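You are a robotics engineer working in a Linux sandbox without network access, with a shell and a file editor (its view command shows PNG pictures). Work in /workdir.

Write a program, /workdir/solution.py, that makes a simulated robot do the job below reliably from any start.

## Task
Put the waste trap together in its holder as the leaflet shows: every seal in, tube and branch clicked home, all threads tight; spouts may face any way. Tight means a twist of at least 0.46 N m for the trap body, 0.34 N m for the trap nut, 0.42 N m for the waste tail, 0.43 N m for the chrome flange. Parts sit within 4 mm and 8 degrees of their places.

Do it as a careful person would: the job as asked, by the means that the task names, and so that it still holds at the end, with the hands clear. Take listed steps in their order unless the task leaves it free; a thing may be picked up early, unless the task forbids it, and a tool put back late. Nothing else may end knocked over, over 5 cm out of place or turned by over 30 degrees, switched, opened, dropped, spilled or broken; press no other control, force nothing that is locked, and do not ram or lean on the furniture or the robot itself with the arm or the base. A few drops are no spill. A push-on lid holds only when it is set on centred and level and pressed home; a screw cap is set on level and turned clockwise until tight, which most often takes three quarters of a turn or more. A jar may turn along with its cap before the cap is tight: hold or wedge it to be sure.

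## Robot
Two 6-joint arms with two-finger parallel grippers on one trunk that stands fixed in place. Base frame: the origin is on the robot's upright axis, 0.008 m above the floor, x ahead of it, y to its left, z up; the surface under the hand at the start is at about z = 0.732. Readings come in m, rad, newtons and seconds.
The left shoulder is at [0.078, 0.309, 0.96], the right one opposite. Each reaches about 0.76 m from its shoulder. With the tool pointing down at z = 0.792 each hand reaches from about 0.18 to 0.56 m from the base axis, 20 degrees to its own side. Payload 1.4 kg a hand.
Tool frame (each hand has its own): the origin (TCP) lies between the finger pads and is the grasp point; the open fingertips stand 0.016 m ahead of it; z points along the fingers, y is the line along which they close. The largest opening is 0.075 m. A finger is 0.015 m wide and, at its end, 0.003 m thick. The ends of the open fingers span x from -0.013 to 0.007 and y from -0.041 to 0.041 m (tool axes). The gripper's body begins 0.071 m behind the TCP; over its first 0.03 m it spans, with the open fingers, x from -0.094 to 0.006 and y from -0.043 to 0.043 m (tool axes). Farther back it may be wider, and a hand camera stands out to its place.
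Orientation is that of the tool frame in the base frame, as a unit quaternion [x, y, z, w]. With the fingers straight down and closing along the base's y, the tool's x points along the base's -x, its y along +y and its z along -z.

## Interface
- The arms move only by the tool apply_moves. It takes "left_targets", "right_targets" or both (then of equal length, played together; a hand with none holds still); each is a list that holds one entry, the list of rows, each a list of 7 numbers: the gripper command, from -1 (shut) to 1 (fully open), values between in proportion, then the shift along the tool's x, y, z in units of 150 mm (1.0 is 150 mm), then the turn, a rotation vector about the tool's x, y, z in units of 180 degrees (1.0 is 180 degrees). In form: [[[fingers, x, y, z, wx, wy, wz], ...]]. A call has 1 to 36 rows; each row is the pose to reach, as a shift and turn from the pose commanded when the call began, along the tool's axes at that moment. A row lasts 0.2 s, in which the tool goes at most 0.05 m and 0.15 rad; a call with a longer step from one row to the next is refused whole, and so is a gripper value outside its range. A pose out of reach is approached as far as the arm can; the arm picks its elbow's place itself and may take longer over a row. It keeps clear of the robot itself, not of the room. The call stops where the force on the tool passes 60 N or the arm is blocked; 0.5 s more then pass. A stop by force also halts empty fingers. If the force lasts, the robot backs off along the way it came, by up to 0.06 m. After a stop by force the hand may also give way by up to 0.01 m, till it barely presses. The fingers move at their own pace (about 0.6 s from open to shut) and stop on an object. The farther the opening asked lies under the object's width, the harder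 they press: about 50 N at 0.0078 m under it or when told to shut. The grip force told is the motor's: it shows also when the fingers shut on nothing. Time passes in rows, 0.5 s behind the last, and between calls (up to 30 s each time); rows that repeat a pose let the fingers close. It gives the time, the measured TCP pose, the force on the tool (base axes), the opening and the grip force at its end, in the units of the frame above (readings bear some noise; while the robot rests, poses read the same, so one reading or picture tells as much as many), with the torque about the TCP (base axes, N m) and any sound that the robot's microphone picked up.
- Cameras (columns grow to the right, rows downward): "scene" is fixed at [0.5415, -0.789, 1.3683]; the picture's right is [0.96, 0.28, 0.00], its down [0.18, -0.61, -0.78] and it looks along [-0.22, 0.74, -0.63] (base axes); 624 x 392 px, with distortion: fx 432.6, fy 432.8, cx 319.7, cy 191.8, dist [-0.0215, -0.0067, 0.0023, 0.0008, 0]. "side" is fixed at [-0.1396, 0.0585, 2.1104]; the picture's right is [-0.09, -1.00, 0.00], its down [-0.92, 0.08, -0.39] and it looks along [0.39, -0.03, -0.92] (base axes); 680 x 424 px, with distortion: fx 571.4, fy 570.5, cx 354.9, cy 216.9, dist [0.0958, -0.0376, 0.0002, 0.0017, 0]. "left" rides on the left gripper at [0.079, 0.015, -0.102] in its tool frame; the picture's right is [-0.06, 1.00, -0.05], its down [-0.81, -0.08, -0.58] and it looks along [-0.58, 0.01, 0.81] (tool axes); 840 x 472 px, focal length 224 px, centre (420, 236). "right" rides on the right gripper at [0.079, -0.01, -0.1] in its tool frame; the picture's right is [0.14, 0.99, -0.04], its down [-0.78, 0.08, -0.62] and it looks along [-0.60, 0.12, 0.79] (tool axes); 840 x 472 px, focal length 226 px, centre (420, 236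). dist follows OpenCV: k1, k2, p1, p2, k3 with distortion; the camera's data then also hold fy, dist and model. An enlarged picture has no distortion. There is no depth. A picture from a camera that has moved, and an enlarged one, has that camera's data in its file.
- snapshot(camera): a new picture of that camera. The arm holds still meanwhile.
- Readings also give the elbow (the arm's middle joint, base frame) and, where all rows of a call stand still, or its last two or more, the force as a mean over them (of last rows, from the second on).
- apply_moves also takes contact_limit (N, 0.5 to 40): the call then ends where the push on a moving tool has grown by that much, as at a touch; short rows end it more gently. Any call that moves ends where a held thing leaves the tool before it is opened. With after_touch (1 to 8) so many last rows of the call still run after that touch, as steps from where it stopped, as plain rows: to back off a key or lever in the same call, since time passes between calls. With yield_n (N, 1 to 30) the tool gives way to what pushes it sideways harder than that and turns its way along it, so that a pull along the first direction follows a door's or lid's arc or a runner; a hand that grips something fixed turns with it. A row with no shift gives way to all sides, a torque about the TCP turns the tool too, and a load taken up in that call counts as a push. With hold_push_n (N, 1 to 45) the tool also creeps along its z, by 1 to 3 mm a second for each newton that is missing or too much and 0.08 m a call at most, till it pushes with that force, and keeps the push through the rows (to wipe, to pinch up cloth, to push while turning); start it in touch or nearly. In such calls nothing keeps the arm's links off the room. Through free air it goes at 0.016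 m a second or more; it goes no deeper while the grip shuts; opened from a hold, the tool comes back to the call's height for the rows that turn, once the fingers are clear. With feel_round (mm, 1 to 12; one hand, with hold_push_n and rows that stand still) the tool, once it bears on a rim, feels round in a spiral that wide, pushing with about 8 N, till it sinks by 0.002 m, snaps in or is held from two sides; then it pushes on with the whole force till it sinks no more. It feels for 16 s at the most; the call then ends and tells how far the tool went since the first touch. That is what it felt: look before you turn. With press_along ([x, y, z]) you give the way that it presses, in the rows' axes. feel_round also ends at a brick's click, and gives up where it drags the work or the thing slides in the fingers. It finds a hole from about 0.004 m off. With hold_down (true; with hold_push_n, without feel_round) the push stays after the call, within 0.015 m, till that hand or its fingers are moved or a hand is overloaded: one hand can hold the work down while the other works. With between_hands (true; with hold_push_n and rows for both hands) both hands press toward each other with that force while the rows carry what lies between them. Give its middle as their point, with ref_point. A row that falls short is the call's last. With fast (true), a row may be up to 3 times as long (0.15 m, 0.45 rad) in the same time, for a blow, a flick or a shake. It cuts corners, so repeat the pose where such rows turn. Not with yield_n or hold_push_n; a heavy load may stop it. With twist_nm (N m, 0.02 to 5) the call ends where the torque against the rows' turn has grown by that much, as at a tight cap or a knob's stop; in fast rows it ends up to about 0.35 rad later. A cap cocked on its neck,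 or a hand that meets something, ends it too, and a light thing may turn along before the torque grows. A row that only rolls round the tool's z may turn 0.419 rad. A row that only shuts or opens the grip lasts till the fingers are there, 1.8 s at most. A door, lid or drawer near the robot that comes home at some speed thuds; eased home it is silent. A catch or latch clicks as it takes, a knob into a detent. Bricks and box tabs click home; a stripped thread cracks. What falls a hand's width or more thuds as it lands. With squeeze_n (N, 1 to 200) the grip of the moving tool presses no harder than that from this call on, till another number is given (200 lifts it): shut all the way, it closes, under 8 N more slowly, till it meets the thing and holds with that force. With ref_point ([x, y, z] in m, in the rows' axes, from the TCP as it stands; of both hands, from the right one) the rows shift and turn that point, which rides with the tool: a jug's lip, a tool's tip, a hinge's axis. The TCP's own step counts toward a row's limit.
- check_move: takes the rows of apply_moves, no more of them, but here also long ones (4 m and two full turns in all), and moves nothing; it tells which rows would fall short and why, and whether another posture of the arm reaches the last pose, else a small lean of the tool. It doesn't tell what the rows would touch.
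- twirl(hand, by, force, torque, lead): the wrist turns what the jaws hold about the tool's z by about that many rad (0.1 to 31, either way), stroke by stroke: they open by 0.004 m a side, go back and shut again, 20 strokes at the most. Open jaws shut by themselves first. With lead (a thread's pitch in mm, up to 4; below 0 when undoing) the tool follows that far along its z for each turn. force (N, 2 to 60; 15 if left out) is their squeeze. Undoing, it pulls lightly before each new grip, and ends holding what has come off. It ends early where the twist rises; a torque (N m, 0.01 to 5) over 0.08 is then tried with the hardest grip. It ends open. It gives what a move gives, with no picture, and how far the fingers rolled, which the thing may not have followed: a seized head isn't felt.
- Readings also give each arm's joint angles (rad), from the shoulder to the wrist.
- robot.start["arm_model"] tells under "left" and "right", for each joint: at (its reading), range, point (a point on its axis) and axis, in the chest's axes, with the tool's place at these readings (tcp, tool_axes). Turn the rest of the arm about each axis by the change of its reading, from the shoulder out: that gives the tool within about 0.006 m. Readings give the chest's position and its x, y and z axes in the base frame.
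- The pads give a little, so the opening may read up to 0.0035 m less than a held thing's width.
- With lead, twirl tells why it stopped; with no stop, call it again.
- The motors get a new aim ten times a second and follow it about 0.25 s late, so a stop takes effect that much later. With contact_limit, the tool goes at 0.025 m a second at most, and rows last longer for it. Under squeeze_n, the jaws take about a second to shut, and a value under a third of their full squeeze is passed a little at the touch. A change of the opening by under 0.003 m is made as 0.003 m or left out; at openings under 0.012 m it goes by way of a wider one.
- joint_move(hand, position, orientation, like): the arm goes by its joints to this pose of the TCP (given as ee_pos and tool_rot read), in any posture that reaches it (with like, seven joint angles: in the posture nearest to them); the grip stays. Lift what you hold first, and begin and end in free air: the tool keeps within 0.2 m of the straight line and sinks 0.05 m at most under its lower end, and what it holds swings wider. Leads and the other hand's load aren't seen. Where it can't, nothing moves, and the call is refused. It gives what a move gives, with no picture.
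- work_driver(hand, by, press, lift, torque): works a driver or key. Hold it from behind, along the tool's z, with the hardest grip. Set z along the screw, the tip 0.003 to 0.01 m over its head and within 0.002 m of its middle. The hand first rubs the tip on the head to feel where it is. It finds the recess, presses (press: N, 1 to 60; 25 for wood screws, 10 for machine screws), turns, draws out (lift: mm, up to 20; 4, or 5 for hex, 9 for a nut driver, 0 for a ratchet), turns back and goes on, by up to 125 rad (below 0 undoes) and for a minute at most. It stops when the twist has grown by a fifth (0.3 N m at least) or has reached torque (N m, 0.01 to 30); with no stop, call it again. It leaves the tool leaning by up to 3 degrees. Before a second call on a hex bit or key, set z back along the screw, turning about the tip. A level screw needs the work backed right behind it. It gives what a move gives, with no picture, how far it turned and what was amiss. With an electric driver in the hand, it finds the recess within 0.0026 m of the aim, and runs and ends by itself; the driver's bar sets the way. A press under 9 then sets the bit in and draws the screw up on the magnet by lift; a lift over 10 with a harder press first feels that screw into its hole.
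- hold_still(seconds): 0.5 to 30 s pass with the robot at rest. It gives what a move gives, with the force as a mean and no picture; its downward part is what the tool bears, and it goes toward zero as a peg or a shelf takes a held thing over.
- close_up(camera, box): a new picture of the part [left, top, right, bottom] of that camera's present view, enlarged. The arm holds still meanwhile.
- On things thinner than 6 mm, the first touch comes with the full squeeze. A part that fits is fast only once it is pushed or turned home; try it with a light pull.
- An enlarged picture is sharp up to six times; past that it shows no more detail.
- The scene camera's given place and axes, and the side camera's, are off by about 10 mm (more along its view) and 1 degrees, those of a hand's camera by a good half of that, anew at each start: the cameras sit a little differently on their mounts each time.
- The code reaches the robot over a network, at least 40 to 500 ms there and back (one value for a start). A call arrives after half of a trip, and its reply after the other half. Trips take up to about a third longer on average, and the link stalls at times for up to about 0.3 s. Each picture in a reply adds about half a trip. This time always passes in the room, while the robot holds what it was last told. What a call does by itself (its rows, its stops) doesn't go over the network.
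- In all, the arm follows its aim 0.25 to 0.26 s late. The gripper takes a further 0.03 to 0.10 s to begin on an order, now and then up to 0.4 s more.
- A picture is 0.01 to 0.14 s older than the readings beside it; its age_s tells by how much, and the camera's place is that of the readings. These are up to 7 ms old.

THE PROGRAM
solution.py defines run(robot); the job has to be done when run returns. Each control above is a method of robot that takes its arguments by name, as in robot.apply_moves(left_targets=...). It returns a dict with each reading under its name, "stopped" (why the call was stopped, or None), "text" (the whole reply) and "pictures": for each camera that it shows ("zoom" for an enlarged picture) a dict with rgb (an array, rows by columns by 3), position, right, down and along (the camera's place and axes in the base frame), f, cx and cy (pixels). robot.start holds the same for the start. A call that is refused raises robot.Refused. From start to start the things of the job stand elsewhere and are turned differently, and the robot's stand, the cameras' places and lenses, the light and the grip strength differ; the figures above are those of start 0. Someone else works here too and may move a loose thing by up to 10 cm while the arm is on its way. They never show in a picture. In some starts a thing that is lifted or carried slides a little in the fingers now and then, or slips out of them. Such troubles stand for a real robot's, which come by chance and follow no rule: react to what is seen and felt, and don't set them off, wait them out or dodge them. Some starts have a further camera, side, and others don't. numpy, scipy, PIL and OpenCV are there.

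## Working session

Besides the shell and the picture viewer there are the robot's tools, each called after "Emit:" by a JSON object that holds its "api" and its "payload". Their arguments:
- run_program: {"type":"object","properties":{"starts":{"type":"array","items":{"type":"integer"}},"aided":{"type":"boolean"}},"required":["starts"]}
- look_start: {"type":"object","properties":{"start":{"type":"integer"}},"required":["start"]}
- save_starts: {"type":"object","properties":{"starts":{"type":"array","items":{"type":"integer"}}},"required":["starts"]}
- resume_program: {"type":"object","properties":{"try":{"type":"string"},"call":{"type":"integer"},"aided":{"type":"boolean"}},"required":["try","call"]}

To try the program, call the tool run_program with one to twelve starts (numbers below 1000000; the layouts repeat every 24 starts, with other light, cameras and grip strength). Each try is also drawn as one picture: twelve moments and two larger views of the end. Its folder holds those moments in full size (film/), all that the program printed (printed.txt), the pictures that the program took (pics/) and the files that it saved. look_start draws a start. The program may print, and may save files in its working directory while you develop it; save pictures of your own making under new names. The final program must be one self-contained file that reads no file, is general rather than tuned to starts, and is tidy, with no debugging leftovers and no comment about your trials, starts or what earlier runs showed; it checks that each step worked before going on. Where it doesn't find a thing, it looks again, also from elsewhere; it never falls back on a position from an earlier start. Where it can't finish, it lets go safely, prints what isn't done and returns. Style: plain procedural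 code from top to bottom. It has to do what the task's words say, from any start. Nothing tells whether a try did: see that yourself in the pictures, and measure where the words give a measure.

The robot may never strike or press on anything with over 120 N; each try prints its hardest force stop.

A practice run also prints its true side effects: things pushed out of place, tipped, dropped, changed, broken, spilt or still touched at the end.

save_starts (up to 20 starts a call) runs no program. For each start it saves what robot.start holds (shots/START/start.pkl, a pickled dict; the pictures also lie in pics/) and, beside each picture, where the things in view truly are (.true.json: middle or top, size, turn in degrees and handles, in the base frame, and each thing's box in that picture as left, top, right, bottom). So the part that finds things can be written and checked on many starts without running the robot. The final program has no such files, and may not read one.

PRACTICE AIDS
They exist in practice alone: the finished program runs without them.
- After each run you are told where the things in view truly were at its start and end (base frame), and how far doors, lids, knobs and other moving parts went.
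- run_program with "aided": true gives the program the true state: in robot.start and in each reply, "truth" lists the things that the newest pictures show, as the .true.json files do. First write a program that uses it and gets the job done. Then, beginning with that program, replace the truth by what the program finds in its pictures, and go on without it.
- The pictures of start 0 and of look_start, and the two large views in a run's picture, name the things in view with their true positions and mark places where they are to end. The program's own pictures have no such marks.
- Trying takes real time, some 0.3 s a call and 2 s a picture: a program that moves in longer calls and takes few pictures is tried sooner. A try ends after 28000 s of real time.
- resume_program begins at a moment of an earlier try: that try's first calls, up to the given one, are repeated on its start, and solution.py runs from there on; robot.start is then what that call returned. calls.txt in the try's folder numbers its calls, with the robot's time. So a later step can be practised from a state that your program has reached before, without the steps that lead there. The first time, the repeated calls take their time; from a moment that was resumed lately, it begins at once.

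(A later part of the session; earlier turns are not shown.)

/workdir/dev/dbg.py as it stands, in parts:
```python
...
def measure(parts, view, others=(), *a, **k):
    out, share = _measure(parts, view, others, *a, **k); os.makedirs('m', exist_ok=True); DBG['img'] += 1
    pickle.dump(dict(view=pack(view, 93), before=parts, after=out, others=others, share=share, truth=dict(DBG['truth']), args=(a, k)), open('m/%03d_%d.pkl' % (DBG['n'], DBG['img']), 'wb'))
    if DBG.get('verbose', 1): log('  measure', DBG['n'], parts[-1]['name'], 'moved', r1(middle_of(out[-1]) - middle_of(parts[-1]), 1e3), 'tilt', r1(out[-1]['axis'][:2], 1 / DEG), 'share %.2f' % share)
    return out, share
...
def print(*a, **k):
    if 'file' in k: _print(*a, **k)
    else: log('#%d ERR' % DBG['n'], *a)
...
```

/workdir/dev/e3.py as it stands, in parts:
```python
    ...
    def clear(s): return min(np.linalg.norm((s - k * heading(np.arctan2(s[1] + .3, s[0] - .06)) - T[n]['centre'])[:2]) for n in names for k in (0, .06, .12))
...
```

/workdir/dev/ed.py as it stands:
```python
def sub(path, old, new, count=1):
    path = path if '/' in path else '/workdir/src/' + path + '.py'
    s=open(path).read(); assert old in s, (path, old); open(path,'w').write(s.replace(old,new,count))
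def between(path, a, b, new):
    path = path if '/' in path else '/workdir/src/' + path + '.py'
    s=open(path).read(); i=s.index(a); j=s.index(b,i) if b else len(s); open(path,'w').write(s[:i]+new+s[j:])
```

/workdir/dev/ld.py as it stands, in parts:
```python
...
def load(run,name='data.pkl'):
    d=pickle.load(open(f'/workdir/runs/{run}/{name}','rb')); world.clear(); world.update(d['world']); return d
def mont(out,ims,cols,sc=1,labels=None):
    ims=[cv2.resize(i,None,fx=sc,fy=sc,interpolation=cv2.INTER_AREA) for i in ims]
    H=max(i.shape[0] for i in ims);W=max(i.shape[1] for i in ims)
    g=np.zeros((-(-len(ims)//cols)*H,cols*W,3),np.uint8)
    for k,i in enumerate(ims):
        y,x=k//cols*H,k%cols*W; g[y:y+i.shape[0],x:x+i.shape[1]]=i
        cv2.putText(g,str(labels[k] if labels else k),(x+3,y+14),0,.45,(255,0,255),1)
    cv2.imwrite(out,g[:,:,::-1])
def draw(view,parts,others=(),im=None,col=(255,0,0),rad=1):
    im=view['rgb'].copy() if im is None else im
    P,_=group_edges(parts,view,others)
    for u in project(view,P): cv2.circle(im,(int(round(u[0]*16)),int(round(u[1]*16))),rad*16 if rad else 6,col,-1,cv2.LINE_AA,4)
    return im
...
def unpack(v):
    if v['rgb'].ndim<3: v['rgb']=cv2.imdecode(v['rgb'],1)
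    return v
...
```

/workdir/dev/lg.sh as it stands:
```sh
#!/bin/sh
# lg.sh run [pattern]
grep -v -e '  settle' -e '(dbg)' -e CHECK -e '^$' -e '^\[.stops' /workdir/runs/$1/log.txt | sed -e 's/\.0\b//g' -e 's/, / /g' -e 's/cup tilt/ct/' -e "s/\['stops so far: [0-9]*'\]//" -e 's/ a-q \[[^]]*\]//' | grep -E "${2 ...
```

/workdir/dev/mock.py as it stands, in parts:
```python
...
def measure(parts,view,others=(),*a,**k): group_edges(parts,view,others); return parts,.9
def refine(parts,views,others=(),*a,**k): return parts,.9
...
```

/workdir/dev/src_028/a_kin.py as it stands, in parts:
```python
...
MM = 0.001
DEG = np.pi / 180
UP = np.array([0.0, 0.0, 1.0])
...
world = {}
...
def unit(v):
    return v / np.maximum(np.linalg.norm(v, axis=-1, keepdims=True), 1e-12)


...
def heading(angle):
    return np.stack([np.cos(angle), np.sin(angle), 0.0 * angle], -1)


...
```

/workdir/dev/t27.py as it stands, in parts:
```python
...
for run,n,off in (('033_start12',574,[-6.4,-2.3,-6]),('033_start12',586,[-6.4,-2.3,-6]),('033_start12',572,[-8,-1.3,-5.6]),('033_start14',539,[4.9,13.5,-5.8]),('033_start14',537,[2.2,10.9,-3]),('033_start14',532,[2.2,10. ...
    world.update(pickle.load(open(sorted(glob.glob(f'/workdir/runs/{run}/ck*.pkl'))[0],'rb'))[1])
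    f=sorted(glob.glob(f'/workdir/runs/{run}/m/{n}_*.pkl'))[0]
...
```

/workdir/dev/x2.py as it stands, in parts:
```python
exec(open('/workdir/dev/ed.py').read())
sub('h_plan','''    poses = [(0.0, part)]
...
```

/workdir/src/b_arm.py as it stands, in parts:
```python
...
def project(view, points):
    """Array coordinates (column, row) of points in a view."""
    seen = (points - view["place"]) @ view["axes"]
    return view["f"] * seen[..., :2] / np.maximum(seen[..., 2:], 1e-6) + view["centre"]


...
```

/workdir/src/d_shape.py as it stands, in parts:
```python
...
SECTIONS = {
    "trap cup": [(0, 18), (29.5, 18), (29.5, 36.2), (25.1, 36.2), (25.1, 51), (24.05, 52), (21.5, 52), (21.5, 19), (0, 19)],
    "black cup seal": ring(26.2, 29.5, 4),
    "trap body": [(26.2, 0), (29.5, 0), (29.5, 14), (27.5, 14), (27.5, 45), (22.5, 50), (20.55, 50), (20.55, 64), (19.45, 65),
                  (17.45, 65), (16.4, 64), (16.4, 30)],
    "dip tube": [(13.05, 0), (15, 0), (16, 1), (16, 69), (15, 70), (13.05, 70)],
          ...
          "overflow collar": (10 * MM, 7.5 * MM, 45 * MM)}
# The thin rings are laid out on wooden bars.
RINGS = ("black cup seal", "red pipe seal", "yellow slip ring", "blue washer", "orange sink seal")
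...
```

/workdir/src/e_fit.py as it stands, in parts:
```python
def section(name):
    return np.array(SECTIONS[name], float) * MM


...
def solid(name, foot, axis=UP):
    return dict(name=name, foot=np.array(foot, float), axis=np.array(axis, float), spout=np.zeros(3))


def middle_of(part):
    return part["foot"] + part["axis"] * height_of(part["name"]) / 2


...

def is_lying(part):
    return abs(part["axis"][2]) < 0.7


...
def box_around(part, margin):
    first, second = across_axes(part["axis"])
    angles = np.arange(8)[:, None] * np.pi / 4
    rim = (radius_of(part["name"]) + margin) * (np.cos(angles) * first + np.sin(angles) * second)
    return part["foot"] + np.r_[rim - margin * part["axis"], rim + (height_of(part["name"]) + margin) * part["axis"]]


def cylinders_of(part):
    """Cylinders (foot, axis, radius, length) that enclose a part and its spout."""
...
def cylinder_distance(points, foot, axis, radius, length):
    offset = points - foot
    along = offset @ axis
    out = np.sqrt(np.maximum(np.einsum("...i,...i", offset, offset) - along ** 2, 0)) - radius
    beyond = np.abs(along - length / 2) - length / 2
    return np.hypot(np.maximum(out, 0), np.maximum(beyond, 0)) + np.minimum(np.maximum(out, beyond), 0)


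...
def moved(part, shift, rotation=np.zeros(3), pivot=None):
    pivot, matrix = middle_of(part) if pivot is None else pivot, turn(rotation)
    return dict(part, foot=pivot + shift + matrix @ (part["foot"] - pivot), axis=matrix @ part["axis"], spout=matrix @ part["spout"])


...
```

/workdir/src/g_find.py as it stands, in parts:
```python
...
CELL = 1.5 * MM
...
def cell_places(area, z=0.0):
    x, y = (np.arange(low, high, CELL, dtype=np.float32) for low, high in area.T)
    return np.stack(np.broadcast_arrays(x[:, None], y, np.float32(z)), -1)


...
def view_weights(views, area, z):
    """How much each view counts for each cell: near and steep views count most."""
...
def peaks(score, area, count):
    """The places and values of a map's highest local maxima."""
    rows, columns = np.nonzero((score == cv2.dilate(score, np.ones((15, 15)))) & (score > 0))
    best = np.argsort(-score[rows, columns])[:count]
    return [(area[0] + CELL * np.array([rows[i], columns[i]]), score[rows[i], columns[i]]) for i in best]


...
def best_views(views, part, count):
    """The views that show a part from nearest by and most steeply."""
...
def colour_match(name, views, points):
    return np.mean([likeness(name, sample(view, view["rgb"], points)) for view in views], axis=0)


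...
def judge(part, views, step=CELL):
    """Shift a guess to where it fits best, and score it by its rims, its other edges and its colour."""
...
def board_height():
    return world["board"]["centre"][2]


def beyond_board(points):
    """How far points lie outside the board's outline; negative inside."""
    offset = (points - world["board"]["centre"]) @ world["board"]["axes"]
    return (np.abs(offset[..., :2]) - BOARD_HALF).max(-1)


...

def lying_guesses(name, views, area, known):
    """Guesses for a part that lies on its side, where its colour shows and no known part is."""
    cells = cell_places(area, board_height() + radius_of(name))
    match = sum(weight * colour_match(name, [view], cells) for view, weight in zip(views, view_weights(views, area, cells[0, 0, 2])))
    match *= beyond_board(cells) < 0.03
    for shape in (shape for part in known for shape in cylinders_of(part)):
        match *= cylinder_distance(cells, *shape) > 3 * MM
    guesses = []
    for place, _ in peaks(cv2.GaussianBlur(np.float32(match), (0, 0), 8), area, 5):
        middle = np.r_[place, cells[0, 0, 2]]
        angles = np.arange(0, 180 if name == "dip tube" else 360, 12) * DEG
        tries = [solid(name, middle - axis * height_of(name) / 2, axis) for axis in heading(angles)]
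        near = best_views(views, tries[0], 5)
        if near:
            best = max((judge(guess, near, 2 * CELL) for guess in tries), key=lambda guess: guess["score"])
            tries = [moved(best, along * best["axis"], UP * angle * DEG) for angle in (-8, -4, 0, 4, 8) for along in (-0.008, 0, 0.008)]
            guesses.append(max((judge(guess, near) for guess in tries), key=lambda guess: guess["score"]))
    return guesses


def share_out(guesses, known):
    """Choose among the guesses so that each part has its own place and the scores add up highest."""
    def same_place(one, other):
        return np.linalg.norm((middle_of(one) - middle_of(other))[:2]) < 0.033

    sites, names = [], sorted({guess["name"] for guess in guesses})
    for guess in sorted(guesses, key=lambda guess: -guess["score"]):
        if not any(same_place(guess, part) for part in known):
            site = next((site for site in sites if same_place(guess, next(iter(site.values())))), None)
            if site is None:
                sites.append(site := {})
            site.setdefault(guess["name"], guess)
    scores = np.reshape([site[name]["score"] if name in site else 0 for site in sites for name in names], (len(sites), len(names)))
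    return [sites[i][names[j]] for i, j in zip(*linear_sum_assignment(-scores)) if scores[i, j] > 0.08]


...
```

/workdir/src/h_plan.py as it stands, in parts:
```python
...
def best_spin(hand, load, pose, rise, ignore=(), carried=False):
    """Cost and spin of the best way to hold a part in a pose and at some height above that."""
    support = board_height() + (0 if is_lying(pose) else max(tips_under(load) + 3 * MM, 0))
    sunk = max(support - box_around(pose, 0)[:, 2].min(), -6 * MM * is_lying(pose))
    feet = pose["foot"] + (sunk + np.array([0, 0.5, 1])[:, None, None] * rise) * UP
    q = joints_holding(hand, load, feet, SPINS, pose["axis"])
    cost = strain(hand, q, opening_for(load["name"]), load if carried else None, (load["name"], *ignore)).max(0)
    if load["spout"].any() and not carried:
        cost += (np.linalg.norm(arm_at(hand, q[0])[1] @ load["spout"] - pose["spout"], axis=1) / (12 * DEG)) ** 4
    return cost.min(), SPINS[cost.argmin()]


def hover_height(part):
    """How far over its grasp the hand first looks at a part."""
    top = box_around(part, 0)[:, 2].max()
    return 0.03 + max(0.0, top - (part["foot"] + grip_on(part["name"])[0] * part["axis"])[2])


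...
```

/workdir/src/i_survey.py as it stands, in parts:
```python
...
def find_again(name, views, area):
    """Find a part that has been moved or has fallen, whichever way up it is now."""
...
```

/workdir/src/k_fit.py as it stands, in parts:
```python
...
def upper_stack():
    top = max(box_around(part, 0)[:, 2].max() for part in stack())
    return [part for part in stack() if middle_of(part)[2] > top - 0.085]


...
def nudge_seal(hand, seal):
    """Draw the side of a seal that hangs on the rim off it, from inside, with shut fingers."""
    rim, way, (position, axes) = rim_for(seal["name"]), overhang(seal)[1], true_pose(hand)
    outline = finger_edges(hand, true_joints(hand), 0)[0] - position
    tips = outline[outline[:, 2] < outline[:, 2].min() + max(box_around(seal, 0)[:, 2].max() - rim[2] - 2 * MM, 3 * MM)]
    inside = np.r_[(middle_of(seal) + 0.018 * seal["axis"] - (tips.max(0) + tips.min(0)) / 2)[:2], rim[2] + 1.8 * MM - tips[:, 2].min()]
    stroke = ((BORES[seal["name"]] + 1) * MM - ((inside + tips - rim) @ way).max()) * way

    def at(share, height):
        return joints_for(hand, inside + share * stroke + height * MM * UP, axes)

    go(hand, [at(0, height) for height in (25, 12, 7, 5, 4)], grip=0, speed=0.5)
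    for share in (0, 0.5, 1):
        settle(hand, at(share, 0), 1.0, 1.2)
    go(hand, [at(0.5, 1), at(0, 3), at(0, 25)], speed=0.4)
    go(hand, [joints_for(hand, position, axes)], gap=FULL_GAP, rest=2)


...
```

View /workdir/dev/a.png

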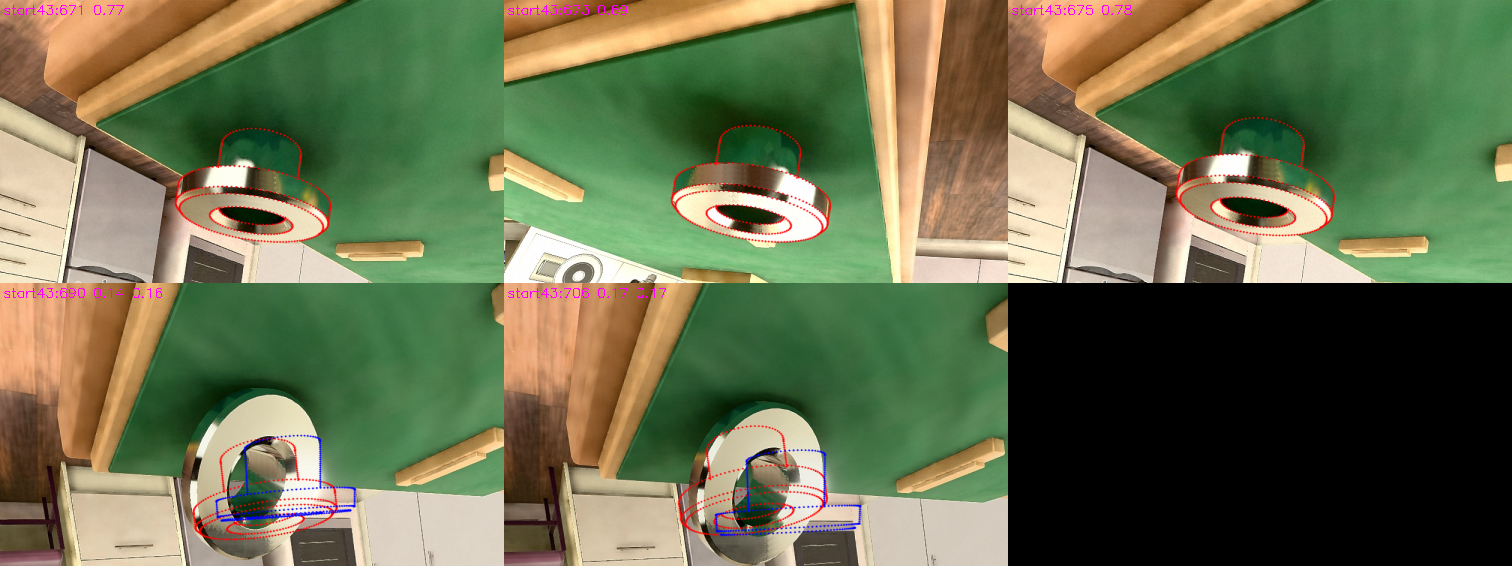

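```bash
cd /workdir; for s in 25 37; do sh dev/lg.sh 041_start$s . 130 | grep -A7 'PICK blue' | head -14; done; sh dev/lg.sh 041_start37 . 130 | grep -A7 'PICK overflow' | head -12; grep -h -A2 'PICK blue' runs/0[34]*_start*/log.txt | grep -v settle | grep -v '^--' | paste - - | awk '{print $5,$7,$8,$14,$16,$17,$18,$19,$20,$21}' | sort -k2 -n | column -c 200
```

```text
#366 PICK blue washer right lean 40 0 t 689
#373 picked gap 49.4 off [0.7 0.2 0] [0 0.7 -0]
#374 TEXT heard: thud
#374 TEXT stopped in row 7 (right hand): the held thing left the tool; the commanded pose is now the measured one
#375 ERR Mishap: the blue washer slipped out of the fingers.
  guesses [([538 -273 738] [0 0 1] 1.06) ([538 -273 744] [0 0 1] 0.56) ([539 -274 730] [0 0 1] 0.49) ([520 -229 740] [0 0 1] 0.01)
#382 PICK blue washer right lean 40 -1 t 718
#394 picked gap 2.4 off [-1.1 1.1 3.1] [-0.7 0.3 0.6]
#396 joint [3.1 -4.2 28.6] 10 F [-1 -1 -1] ax [0.7 -0.3] T [0 -6 30] t10 ct0
#398 joint [-0.4 -2.8 9.3] 10 F [1 -0 0] ax [0.9 -0.2] T [-2 -4 10] t10 ct0
#400 joint [0.2 -2.6 8] 10 F [-0 0 0] ax [0.9 -0.2] T [-1 -4 9] t10 ct0
#405 joint [1.7 -2.1 0.4] 10 F [2 0 0] ax [0.8 -0.2] T [0 -3 1] t10 ct0
#407 joint [-0.1 -0 0.4] 11 F [0 0 -1] ax [0.7 -0.1] T [-1 -1 1] t11 ct0
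#409 on trap blue washer [1.8 -16.8] 0 0.77 oh -1000 T [0 1 -16] t0 ct0
#406 PICK blue washer right lean 40 0 t 798
#413 picked gap 49.3 off [-1.4 0.4 -0.4] [0.4 -0.5 -0.4]
#414 TEXT heard: thud
#414 TEXT stopped in row 8 (right hand): the held thing left the tool; the commanded pose is now the measured one
#415 ERR Mishap: the blue washer slipped out of the fingers.
  guesses [([553 -204 739] [0 0 1] 1.02) ([554 -203 733] [0 0 1] 0.72) ([550 -203 747] [0 0 1] 0.29) ([526 -243 729] [0 0 1] 0.02)
#422 PICK blue washer right lean 40 -1 t 829
#432 ERR Mishap: the grasp missed the blue washer.
#432 PICK blue washer right lean 40 1 t 843
#444 picked gap 2.3 off [0.6 -0.3 2.2] [0.1 0.3 -0.1]
#446 joint [-2.4 4.6 28.3] 10 F [-2 -1 -1] ax [0.4 -0.1] T [-4 5 28] t10 ct0
#449 joint [-1.2 2.2 6.1] 11 F [1 1 -0] ax [0.3 -0.1] T [-3 3 6] t11 ct0
#452 joint [-0.5 2.2 -1.3] 11 F [0 1 0] ax [0.3 -0.2] T [-2 3 -1] t11 ct0
#454 joint [-0.1 -0.3 -0.9] 10 F [3 1 0] ax [0.3 -0.5] T [0 -0 -1] t10 ct0
#527 PICK overflow collar right lean 45 0 t 1030
#539 picked gap 49.9 off [-1.8 0.2 -0.7] [-0.2 -1.2 0.3]
#540 TEXT heard: thud
#540 TEXT stopped in row 8 (right hand): the held thing left the tool; the commanded pose is now the measured one
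#541 ERR Mishap: the overflow collar slipped out of the fingers.
  guesses [([607 -193 739] [0 0 1] 0.81) ([609 -191 733] [0 0 1] 0.55) ([562 -4 741] [0 0 1] 0.32) ([687 -24 770] [0 -1 0] 0.19)]
#548 PICK overflow collar right lean 45 0 t 1072
#555 picked gap 49.7 off [-0.5 -0.5 0.2] [0.2 -0.5 -0.2]
#557 joint [-4.1 -3.5 26.4] 10 F [2 1 -0] ax [0.5 -0.2] T [-6 -5 28] t10 ct0
#559 joint [-3.6 -2.3 8.5] 10 F [-1 0 -0] ax [0.5 -0.2] T [-5 -4 10] t10 ct0
#563 started? 0 [0.9 -6.2] askew 0 T [0 0 -6] t0 ct0 T [0 1 -12] t0 ct0
    press aim -13.2 at -10 aside 0.9 push 0 [2.4 0.4 0.2] T [-1 0 -10] t0 ct0bash: column: command not found
```

```bash
cd /workdir && cp -r src dev/src_bak_041 && cat dev/ed.py dev/e17.py && ls runs/041_start43/views* && grep -h 'ERR' runs/03[6-9]*/log.txt runs/04*/log.txt | sed 's/#[0-9]* ERR //' | cut -c1-70 | sort | uniq -c | sort -rn | head -40; grep -l 'not where' runs/03[3-9]*/log.txt runs/04*/log.txt | while read f; do echo $f $(grep -m1 -A1 'not where' $f | cut -c1-75); done
```

```text
def sub(path, old, new, count=1):
    path = path if '/' in path else '/workdir/src/' + path + '.py'
    s=open(path).read(); assert old in s, (path, old); open(path,'w').write(s.replace(old,new,count))
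def between(path, a, b, new):
    path = path if '/' in path else '/workdir/src/' + path + '.py'
    s=open(path).read(); i=s.index(a); j=s.index(b,i) if b else len(s); open(path,'w').write(s[:i]+new+s[j:])
_command = command
def command(hand, waypoints, *a, **k):
    if k.get('grip') == 0 and not len(waypoints) and DBG.get('name') == 'blue washer':
        p = world['parts'][DBG['name']]
        if DBG.get('squeeze'): k['squeeze_n'] = DBG['squeeze']
        r = _command(hand, waypoints, *a, **k); measure([p], look(hand, box_around(p, 0.02)))
        log('#%d closed' % DBG['n'], r1(reading(hand, 'finger_gap'), 1e3), r1(reading(hand, 'ft_force')), DBG.get('squeeze'), 'tip over foot %.1f' % ((finger_edges(hand, true_joints(hand), 0.05)[0][:, 2].min() - p['foot'][2]) / MM), DBG['truth'][DBG['name']]['tilt']); return r
    return _command(hand, waypoints, *a, **k)
def run(robot):
    import traceback
    try:
        s = begin(robot); DBG.update(max=260, verbose=0, w=100)
        for name in SEATS:
            if name in ('hose branch', 'waste tail', 'dip tube', 'trap body'): DBG.setdefault('ghost', {})[name] = seated(name)
        for k, name in enumerate(['blue washer'] * 2 + ['overflow collar']):
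            DBG.update(name=name, squeeze={3: 12, 4: 12}.get(k))
            for _ in range(1 + 2 * (k == 2)):
                try: put_down(fetch(name)); break
                except RuntimeError as e: print(e)
    except Exception: log('CRASH', traceback.format_exc())
def rim_for(name):
    b = SEATS[name][0]; return top_of(DBG.get('ghost', {}).get(b) or world['parts'][b])
runs/041_start43/views63.pkl
runs/041_start43/views697.pkl
runs/041_start43/views703.pkl
runs/041_start43/views713.pkl
runs/041_start43/views719.pkl
runs/041_start43/views729.pkl
runs/041_start43/views735.pkl
runs/041_start43/views745.pkl
runs/041_start43/views751.pkl
runs/041_start43/views761.pkl
runs/041_start43/views767.pkl
runs/041_start43/views777.pkl
runs/041_start43/views783.pkl
     18 Mishap: the basin stopper does not sit in its place.
     15 The trap is put together.
     15 Mishap: the trap does not stand where it did.
     13 the grasp missed the blue washer
      9 Mishap: the grasp missed the blue washer.
      8 Mishap: the overflow collar is not where it was.
      7 Mishap: the waste tail is out of reach.
      7 Mishap: the chrome flange is not where it was.
      3 the grasp missed the overflow collar
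      3 Mishap: the yellow slip ring would not start on the dip tube.
      3 Mishap: the grasp missed the dip tube.
      2 Stopped: the waste tail could not be fitted. Not done: waste tail, ove
      2 Stopped: the basin stopper could not be fitted. Not done: basin stoppe
      2 Mishap: the waste tail does not get tight.
      2 Mishap: the red pipe seal is not where it was.
      2 Mishap: the grasp missed the red pipe seal.
      2 Mishap: the blue washer slipped out of the fingers.
      1 Stopped: the overflow collar could not be fitted. Not done: overflow c
      1 Stopped: the orange sink seal could not be fitted. Not done: orange si
      1 Stopped: the hose branch could not be fitted. Not done: hose branch, b
      1 Stopped: the chrome flange could not be fitted. Not done: chrome flang
      1 Stopped: the blue washer could not be fitted. Not done: blue washer, w
      1 Mishap: the waste tail slipped out of the fingers.
      1 Mishap: the trap nut is not where it was.
      1 Mishap: the trap body is not where it was.
      1 Mishap: the overflow collar slipped out of the fingers.
      1 Mishap: the orange sink seal is not where it was.
      1 Mishap: the grasp missed the chrome flange.
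      1 Mishap: the grasp missed the black cup seal.
      1 Mishap: the grasp missed the basin stopper.
      1 Mishap: the dip tube is not where it was.
      1 Mishap: the basin stopper is not where it was.
      1 Mishap: the basin stopper cannot be gripped as planned.
runs/033_start0/log.txt #119 ERR Mishap: the dip tube is not where it was. guesses [([594.0, 197.0, 753.0], [-0.6, 0.8, 0.0], 1.23), ([636.0, 64.0,
runs/033_start1/log.txt #389 ERR Mishap: the trap nut is not where it was. guesses [([524.0, -269.0, 739.0], [0.0, 0.0, 1.0], 0.89), ([522.0, -270.0
runs/033_start12/log.txt #29 ERR Mishap: the trap body is not where it was. guesses [([363.0, 58.0, 752.0], [0.0, 0.0, 1.0], 0.96), ([360.0, 61.0, 81
runs/033_start3/log.txt #293 ERR Mishap: the dip tube is not where it was. guesses [([448.0, 28.0, 750.0], [0.0, 0.0, 1.0], 0.11), ([448.0, 28.0, 82
runs/036_start19/log.txt #368 ERR Mishap: the trap nut is not where it was. guesses [([366.0, -138.0, 744.0], [0.0, 0.0, 1.0], 1.21), ([365.0, -135.0
runs/036_start21/log.txt #588 ERR Mishap: the basin stopper is not where it was. guesses [([548.0, 285.0, 745.0], [0.0, 0.0, 1.0], 0.62), ([551.0, 286.0,
runs/036_start8/log.txt #409 ERR Mishap: the overflow collar is not where it was. guesses [([546.0, -403.0, 742.0], [0.0, 0.0, 1.0], 0.48), ([592.0, -273.0
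runs/036_start9/log.txt #230 ERR Mishap: the red pipe seal is not where it was. guesses [([587.0, 202.0, 762.0], [0.0, 0.0, 1.0], 0.8), ([588.0, 202.0, 7
runs/041_start33/log.txt #242 ERR Mishap: the red pipe seal is not where it was. guesses [([587.0, 202.0, 762.0], [0.0, 0.0, 1.0], 1.1), ([587.0, 202.0, 7
runs/041_start37/log.txt #177 ERR Mishap: the dip tube is not where it was. guesses [([660.0, 57.0, 753.0], [0.0, 1.0, 0.0], 0.8), ([662.0, 114.0, 74
runs/041_start43/log.txt #690 ERR Mishap: the chrome flange is not where it was. guesses [([331.0, -296.0, 750.0], [0.0, 0.0, 1.0], 0.14), ([316.0, -296.0
runs/041_start44/log.txt #132 ERR Mishap: the trap body is not where it was. guesses [([542.0, 0.0, 742.0], [0.0, 0.0, 1.0], 0.8), ([545.0, -1.0, 736.
```

```bash
cd /workdir && cat > dev/u4.py <<'E'
exec(open('/workdir/dev/ld.py').read())
rows=[]
for f in sorted(glob.glob('/workdir/runs/036_start*/m/*.pkl')+glob.glob('/workdir/runs/041_start*/m/*.pkl')):
    d=pickle.load(open(f,'rb'))
    if 'args' in d and len(d['args'][0])==3 and abs(d['args'][0][0]-0.012)<1e-9:
        rows.append((round(d['share'],2),f.split('/')[-3],int(f.split('/')[-1].split('_')[0]),d['before'][-1]['name'],d['truth']['trap cup']['tilt'],round(np.linalg.norm(middle_of(d['after'][-1])-middle_of(d['before'][-1]))*1e3)))
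pickle.dump(rows,open('/workdir/dev/stackrows.pkl','wb'))
ok=[r for r in rows if r[4]<5 and not (r[1]=='041_start44' and r[2]>551)]; print(len(ok),np.percentile([r[0] for r in ok],[0,1,5,25,50,75]), np.percentile([r[5] for r in ok],[50,90,99,100]))
for r in sorted(ok)[:12]: print(r)
print([r for r in rows if r[4]>=4])
E
python3 dev/u4.py; df -h /workdir | tail -1; du -sh runs
```

```text
1290 [0.31 0.39 0.44 0.51 0.58 0.64] [1.   2.   5.11 9.  ]
(0.31, '041_start10', 513, 'overflow collar', 0, 0)
(0.31, '041_start6', 474, 'orange sink seal', 0, 4)
(0.33, '041_start25', 551, 'overflow collar', 0, 1)
(0.34, '041_start10', 525, 'overflow collar', 0, 2)
(0.34, '041_start25', 537, 'overflow collar', 0, 0)
(0.34, '041_start33', 718, 'overflow collar', 0, 1)
(0.35, '041_start6', 478, 'orange sink seal', 0, 1)
(0.36, '041_start18', 285, 'yellow slip ring', 0, 0)
(0.36, '041_start25', 530, 'overflow collar', 0, 2)
(0.36, '041_start25', 545, 'overflow collar', 0, 0)
(0.38, '041_start25', 534, 'overflow collar', 0, 1)
(0.38, '041_start27', 622, 'overflow collar', 0, 1)
[(0.07, '036_start10', 537, 'blue washer', 11, 4), (0.15, '036_start10', 541, 'blue washer', 11, 9), (0.2, '036_start19', 517, 'trap nut', 8, 17), (0.15, '036_start19', 520, 'trap nut', 9, 13), (0.17, '036_start19', 525, 'trap nut', 9, 13), (0.08, '036_start19', 545, 'trap nut', 12, 9), (0.14, '036_start19', 562, 'trap nut', 11, 9), (0.18, '036_start19', 580, 'trap nut', 10, 13), (0.18, '036_start19', 598, 'trap nut', 10, 12), (0.17, '036_start19', 615, 'trap nut', 9, 12), (0.17, '036_start19', 633, 'trap nut', 9, 12), (0.17, '036_start19', 651, 'trap nut', 9, 11), (0.13, '041_start44', 553, 'overflow collar', 13, 3), (0.11, '041_start44', 556, 'overflow collar', 12, 8), (0.11, '041_start44', 561, 'overflow collar',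 13, 7), (0.15, '041_start44', 592, 'overflow collar', 10, 9), (0.12, '041_start44', 615, 'overflow collar', 8, 10)]
/dev/vda        252G  8.8G   73G  11% /
6.7G	runs
```

```bash
cd /workdir && cat > dev/u5.py <<'E'
exec(open('/workdir/dev/ld.py').read())
rows=[r for r in pickle.load(open('/workdir/dev/stackrows.pkl','rb')) if r[0]<0.26]
ims=[];lab=[]
for r in rows[:4]+rows[5:8]+rows[12:19]:
    run=r[1]; cks=sorted([int(f.split('ck')[-1][:-4]) for f in glob.glob(f'/workdir/runs/{run}/ck*.pkl')]); ck=max(c for c in cks if c<r[2])
    world.clear(); world.update(pickle.load(open(f'/workdir/runs/{run}/ck{ck}.pkl','rb'))[1])
    for f in sorted(glob.glob(f'/workdir/runs/{run}/m/{r[2]:03d}_*.pkl')):
        d=pickle.load(open(f,'rb'))
        if 'args' in d and len(d['args'][0])==3 and abs(d['args'][0][0]-0.012)<1e-9: break
    v=unpack(d['view']); upper=d['before']; foot=world['parts']['trap cup']['foot']; t=time.time(); res=[]
    for tilt in [0*UP,*(10*DEG*heading(np.arange(8)*np.pi/4))]:
        g=[moved(p,0,tilt,(foot+middle_of(upper[-1]))/2) for p in upper]
        a,s=measure(g,v,d['others'],40*MM,30*MM,4*DEG); a,s=refine(a,[v],d['others'],tilt_spread=4*DEG); res.append((s,a))
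    s,a=max(res,key=lambda x:x[0]); T=d['truth']; ax=np.subtract(T['trap nut']['centre'],T['trap cup']['centre'])
    print(r,'share %.2f'%s,'tilt',a[-1]['axis'][:2]/DEG,'true',unit(ax)[:2]/DEG,'shift',(middle_of(a[-1])-middle_of(upper[-1]))*1e3,'%.1fs'%(time.time()-t),np.round(sorted(x[0] for x in res)[-3:],2))
    ims.append(draw(v,a,d['others'])); lab.append('%s %d %.2f'%(run,r[2],s))
mont('/workdir/dev/a.png',ims,4,0.42,lab)
E
python3 dev/u5.py
```

```text
(0.07, '036_start10', 537, 'blue washer', 11, 4) share 0.23 tilt [6.757 6.888] true [10.667  3.556] shift [22.949 14.575  4.462] 2.4s [0.15 0.16 0.23]
(0.15, '036_start10', 541, 'blue washer', 11, 9) share 0.46 tilt [11.766  2.89 ] true [10.667  3.556] shift [32.993 12.025  2.392] 1.8s [0.19 0.2  0.46]
(0.2, '036_start19', 517, 'trap nut', 8, 17) share 0.59 tilt [-6.921  4.793] true [-7.168  5.017] shift [-12.973   8.801   3.741] 2.4s [0.34 0.45 0.59]
(0.15, '036_start19', 520, 'trap nut', 9, 13) share 0.65 tilt [-7.33   4.766] true [-7.175  4.305] shift [-13.79    6.544   3.319] 2.5s [0.37 0.64 0.65]
(0.08, '036_start19', 545, 'trap nut', 12, 9) share 0.61 tilt [-9.579  5.777] true [-9.936  6.387] shift [-12.502   9.622  -2.919] 2.9s [0.18 0.53 0.61]
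(0.14, '036_start19', 562, 'trap nut', 11, 9) share 0.56 tilt [-8.624  5.338] true [-8.562  5.708] shift [-10.712   7.975  -2.585] 2.8s [0.18 0.4  0.56]
(0.18, '036_start19', 580, 'trap nut', 10, 13) share 0.58 tilt [-8.089  5.121] true [-8.562  5.708] shift [-9.498  7.685 -2.543] 2.8s [0.25 0.41 0.58]
(0.13, '041_start44', 553, 'overflow collar', 13, 3) share 0.23 tilt [  1.641 -11.069] true [  3.572 -12.858] shift [-17.578   7.538   1.244] 3.0s [0.16 0.21 0.23]
(0.11, '041_start44', 556, 'overflow collar', 12, 8) share 0.22 tilt [-7.764 -0.352] true [  3.582 -12.177] shift [-34.292  12.868  11.625] 2.9s [0.17 0.17 0.22]
(0.11, '041_start44', 561, 'overflow collar', 13, 7) share 0.42 tilt [  4.297 -11.318] true [  5.713 -12.14 ] shift [-18.166   9.816   2.886] 2.9s [0.2  0.25 0.42]
(0.15, '041_start44', 592, 'overflow collar', 10, 9) share 0.19 tilt [-3.181 -9.02 ] true [ 2.859 -9.292] shift [-13.825  17.356  -5.726] 2.9s [0.17 0.18 0.19]
(0.12, '041_start44', 615, 'overflow collar', 8, 10) share 0.27 tilt [-6.857 -1.563] true [ 2.87  -7.892] shift [-25.533  25.454   2.955] 2.8s [0.19 0.23 0.27]
(0.13, '041_start44', 638, 'overflow collar', 0, 4) share 0.15 tilt [-6.137  6.992] true [0. 0.] shift [  2.994 -15.767  14.88 ] 3.0s [0.15 0.15 0.15]
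(0.13, '041_start44', 661, 'overflow collar', 0, 9) share 0.19 tilt [0.651 0.829] true [0. 0.] shift [ 3.188  4.835 32.153] 3.0s [0.15 0.16 0.19]
```

View /workdir/dev/a.png

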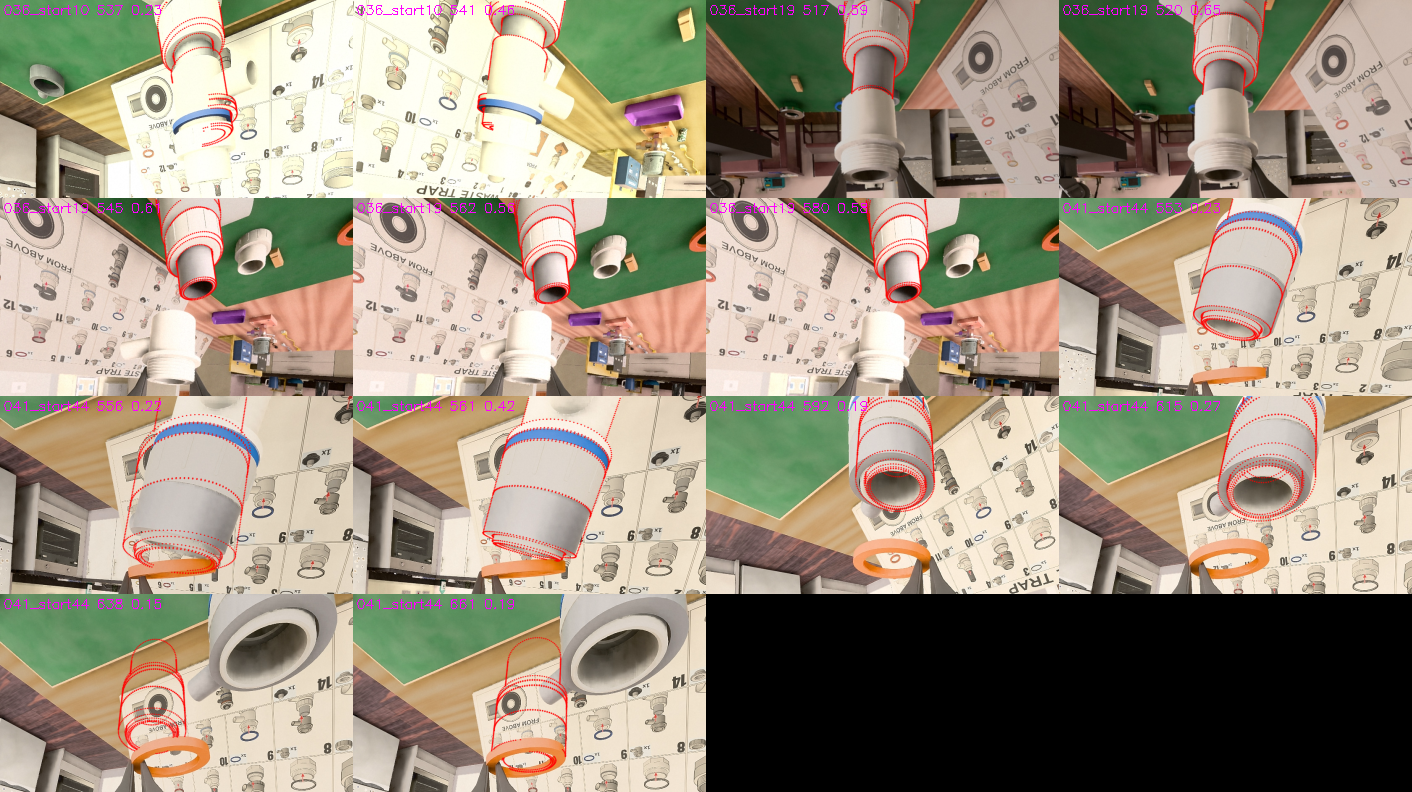

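```bash
cd /workdir && cat > dev/p1.py <<'E'
exec(open('/workdir/dev/ed.py').read())
# exact extents, resting poses
sub('e_fit','''def is_lying(part):''','''def extent(part):
    """The heights of a part's lowest and highest points."""
    radii, heights = section(part["name"]).T
    levels, spreads = part["foot"][2] + heights * part["axis"][2], radii * np.hypot(*part["axis"][:2])
    return (levels - spreads).min(), (levels + spreads).max()


def is_lying(part):''')
sub('h_plan','box_around(pose, 0)[:, 2].min()','extent(pose)[0]')
sub('h_plan','''    top = box_around(part, 0)[:, 2].max()
    return 0.03 + max(0.0, top - (''','''    return 0.03 + max(0.0, extent(part)[1] - (''')
sub('k_fit','box_around(part, 0)[:, 2].max() for','extent(part)[1] for')
sub('k_fit','box_around(seal, 0)[:, 2].max()','extent(seal)[1]')
sub('d_shape','''# The thin rings are''','''# The tilts, in degrees, at which parts come to rest when they topple, where that is not flat on their sides.
TOPPLED = {"chrome flange": (56, 90), "basin stopper": (52, 131), "waste tail": (90, 104), "hose branch": (82,)}
# The thin rings are''')
between('g_find','def lying_guesses','def share_out','''def toppled(name, place, azimuth, tilt):
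    """A part that rests on the board with its middle over a place and its top tilted toward the azimuth."""
    part = solid(name, np.zeros(3), np.sin(tilt) * heading(azimuth) + np.cos(tilt) * UP)
    return moved(part, np.r_[place[:2] - middle_of(part)[:2], board_height() - extent(part)[0]])


def lying_guesses(name, views, area, known):
    """Guesses for a part that lies on its side, where its colour shows and no known part is."""
    tilts = np.multiply(TOPPLED.get(name, [90]), DEG)
    cells = cell_places(area, middle_of(toppled(name, UP, 0.0, tilts[0]))[2])
    match = sum(weight * colour_match(name, [view], cells) for view, weight in zip(views, view_weights(views, area, cells[0, 0, 2])))
    match *= beyond_board(cells) < 0.03
    for shape in (shape for part in known for shape in cylinders_of(part)):
        match *= cylinder_distance(cells, *shape) > 3 * MM
    guesses = []
    for place, _ in peaks(cv2.GaussianBlur(np.float32(match), (0, 0), 8), area, 5):
        tries = [toppled(name, place, angle * DEG, tilt) for angle in range(0, 180 if name == "dip tube" else 360, 12) for tilt in tilts]
        near = best_views(views, tries[0], 5)
        if near:
            best = max((judge(guess, near, 2 * CELL) for guess in tries), key=lambda guess: guess["score"])
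            tries = [moved(best, along * best["axis"] * [1, 1, 0], UP * angle * DEG)
                     for angle in (-8, -4, 0, 4, 8) for along in (-0.008, 0, 0.008)]
            guesses.append(max((judge(guess, near) for guess in tries), key=lambda guess: guess["score"]))
    return guesses


''')
E
python3 dev/p1.py; cat > dev/u6.py <<'E'
exec(open('/workdir/dev/ld.py').read())
def log(*a): print(*a)
def r1(v, k=1, d=1): return np.round(np.asarray(v) * k, d).tolist()
ims=[]
for a in sys.argv[2:]:
  run,ns=a.split(':')
  for n in ns.split(','):
    views,w,T=pickle.load(open(f'/workdir/runs/{run}/views{n}.pkl','rb')); world.clear(); world.update(w); world.setdefault('refuted',[]); views=[unpack(v) for v in views]
    name=[k for k in SECTIONS if sys.argv[1] in k][0]; c=np.array(T[name]['centre'])-T['trap cup']['centre']+middle_of(world['parts']['trap cup'])
    t=time.time(); f=find_again(name,views,np.array([c[:2]-.15,c[:2]+.15])); print(run,n,'true',c,T[name]['tilt'],[(middle_of(p),p['score']) for p in f],'%.1fs'%(time.time()-t))
    for v in views[:3]:
        im=draw(v,f,rad=0) if f else v['rgb'].copy(); u=np.clip(project(v,c),[80,80],[760,392]).astype(int); ims.append(cv2.resize(im[u[1]-80:u[1]+80,u[0]-80:u[0]+80],None,fx=1.5,fy=1.5))
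mont('/workdir/dev/a.png',ims,6)
E
python3 dev/u6.py flange 041_start43:697,703
```

```text
  guesses [([324.0, -313.0, 765.0], [0.3, 0.8, 0.6], 0.54), ([331.0, -296.0, 750.0], [0.0, 0.0, 1.0], 0.14), ([340.0, -311.0, 738.0], [0.0, 0.0, 1.0], 0.11), ([331.0, -294.0, 740.0], [0.0, 0.0, 1.0], 0.11)]
041_start43 697 true [ 0.324 -0.299  0.768] 57 [(array([ 0.328, -0.302,  0.773]), np.float64(0.5389022236097893))] 3.0s
  guesses [([326.0, -313.0, 765.0], [0.3, 0.8, 0.6], 0.56), ([330.0, -299.0, 750.0], [0.0, 0.0, 1.0], 0.22), ([330.0, -302.0, 740.0], [0.0, 0.0, 1.0], 0.16), ([330.0, -302.0, 780.0], [0.0, 0.0, -1.0], 0.13)]
041_start43 703 true [ 0.324 -0.299  0.768] 57 [(array([ 0.33 , -0.302,  0.773]), np.float64(0.5611732147290618))] 3.4s
```

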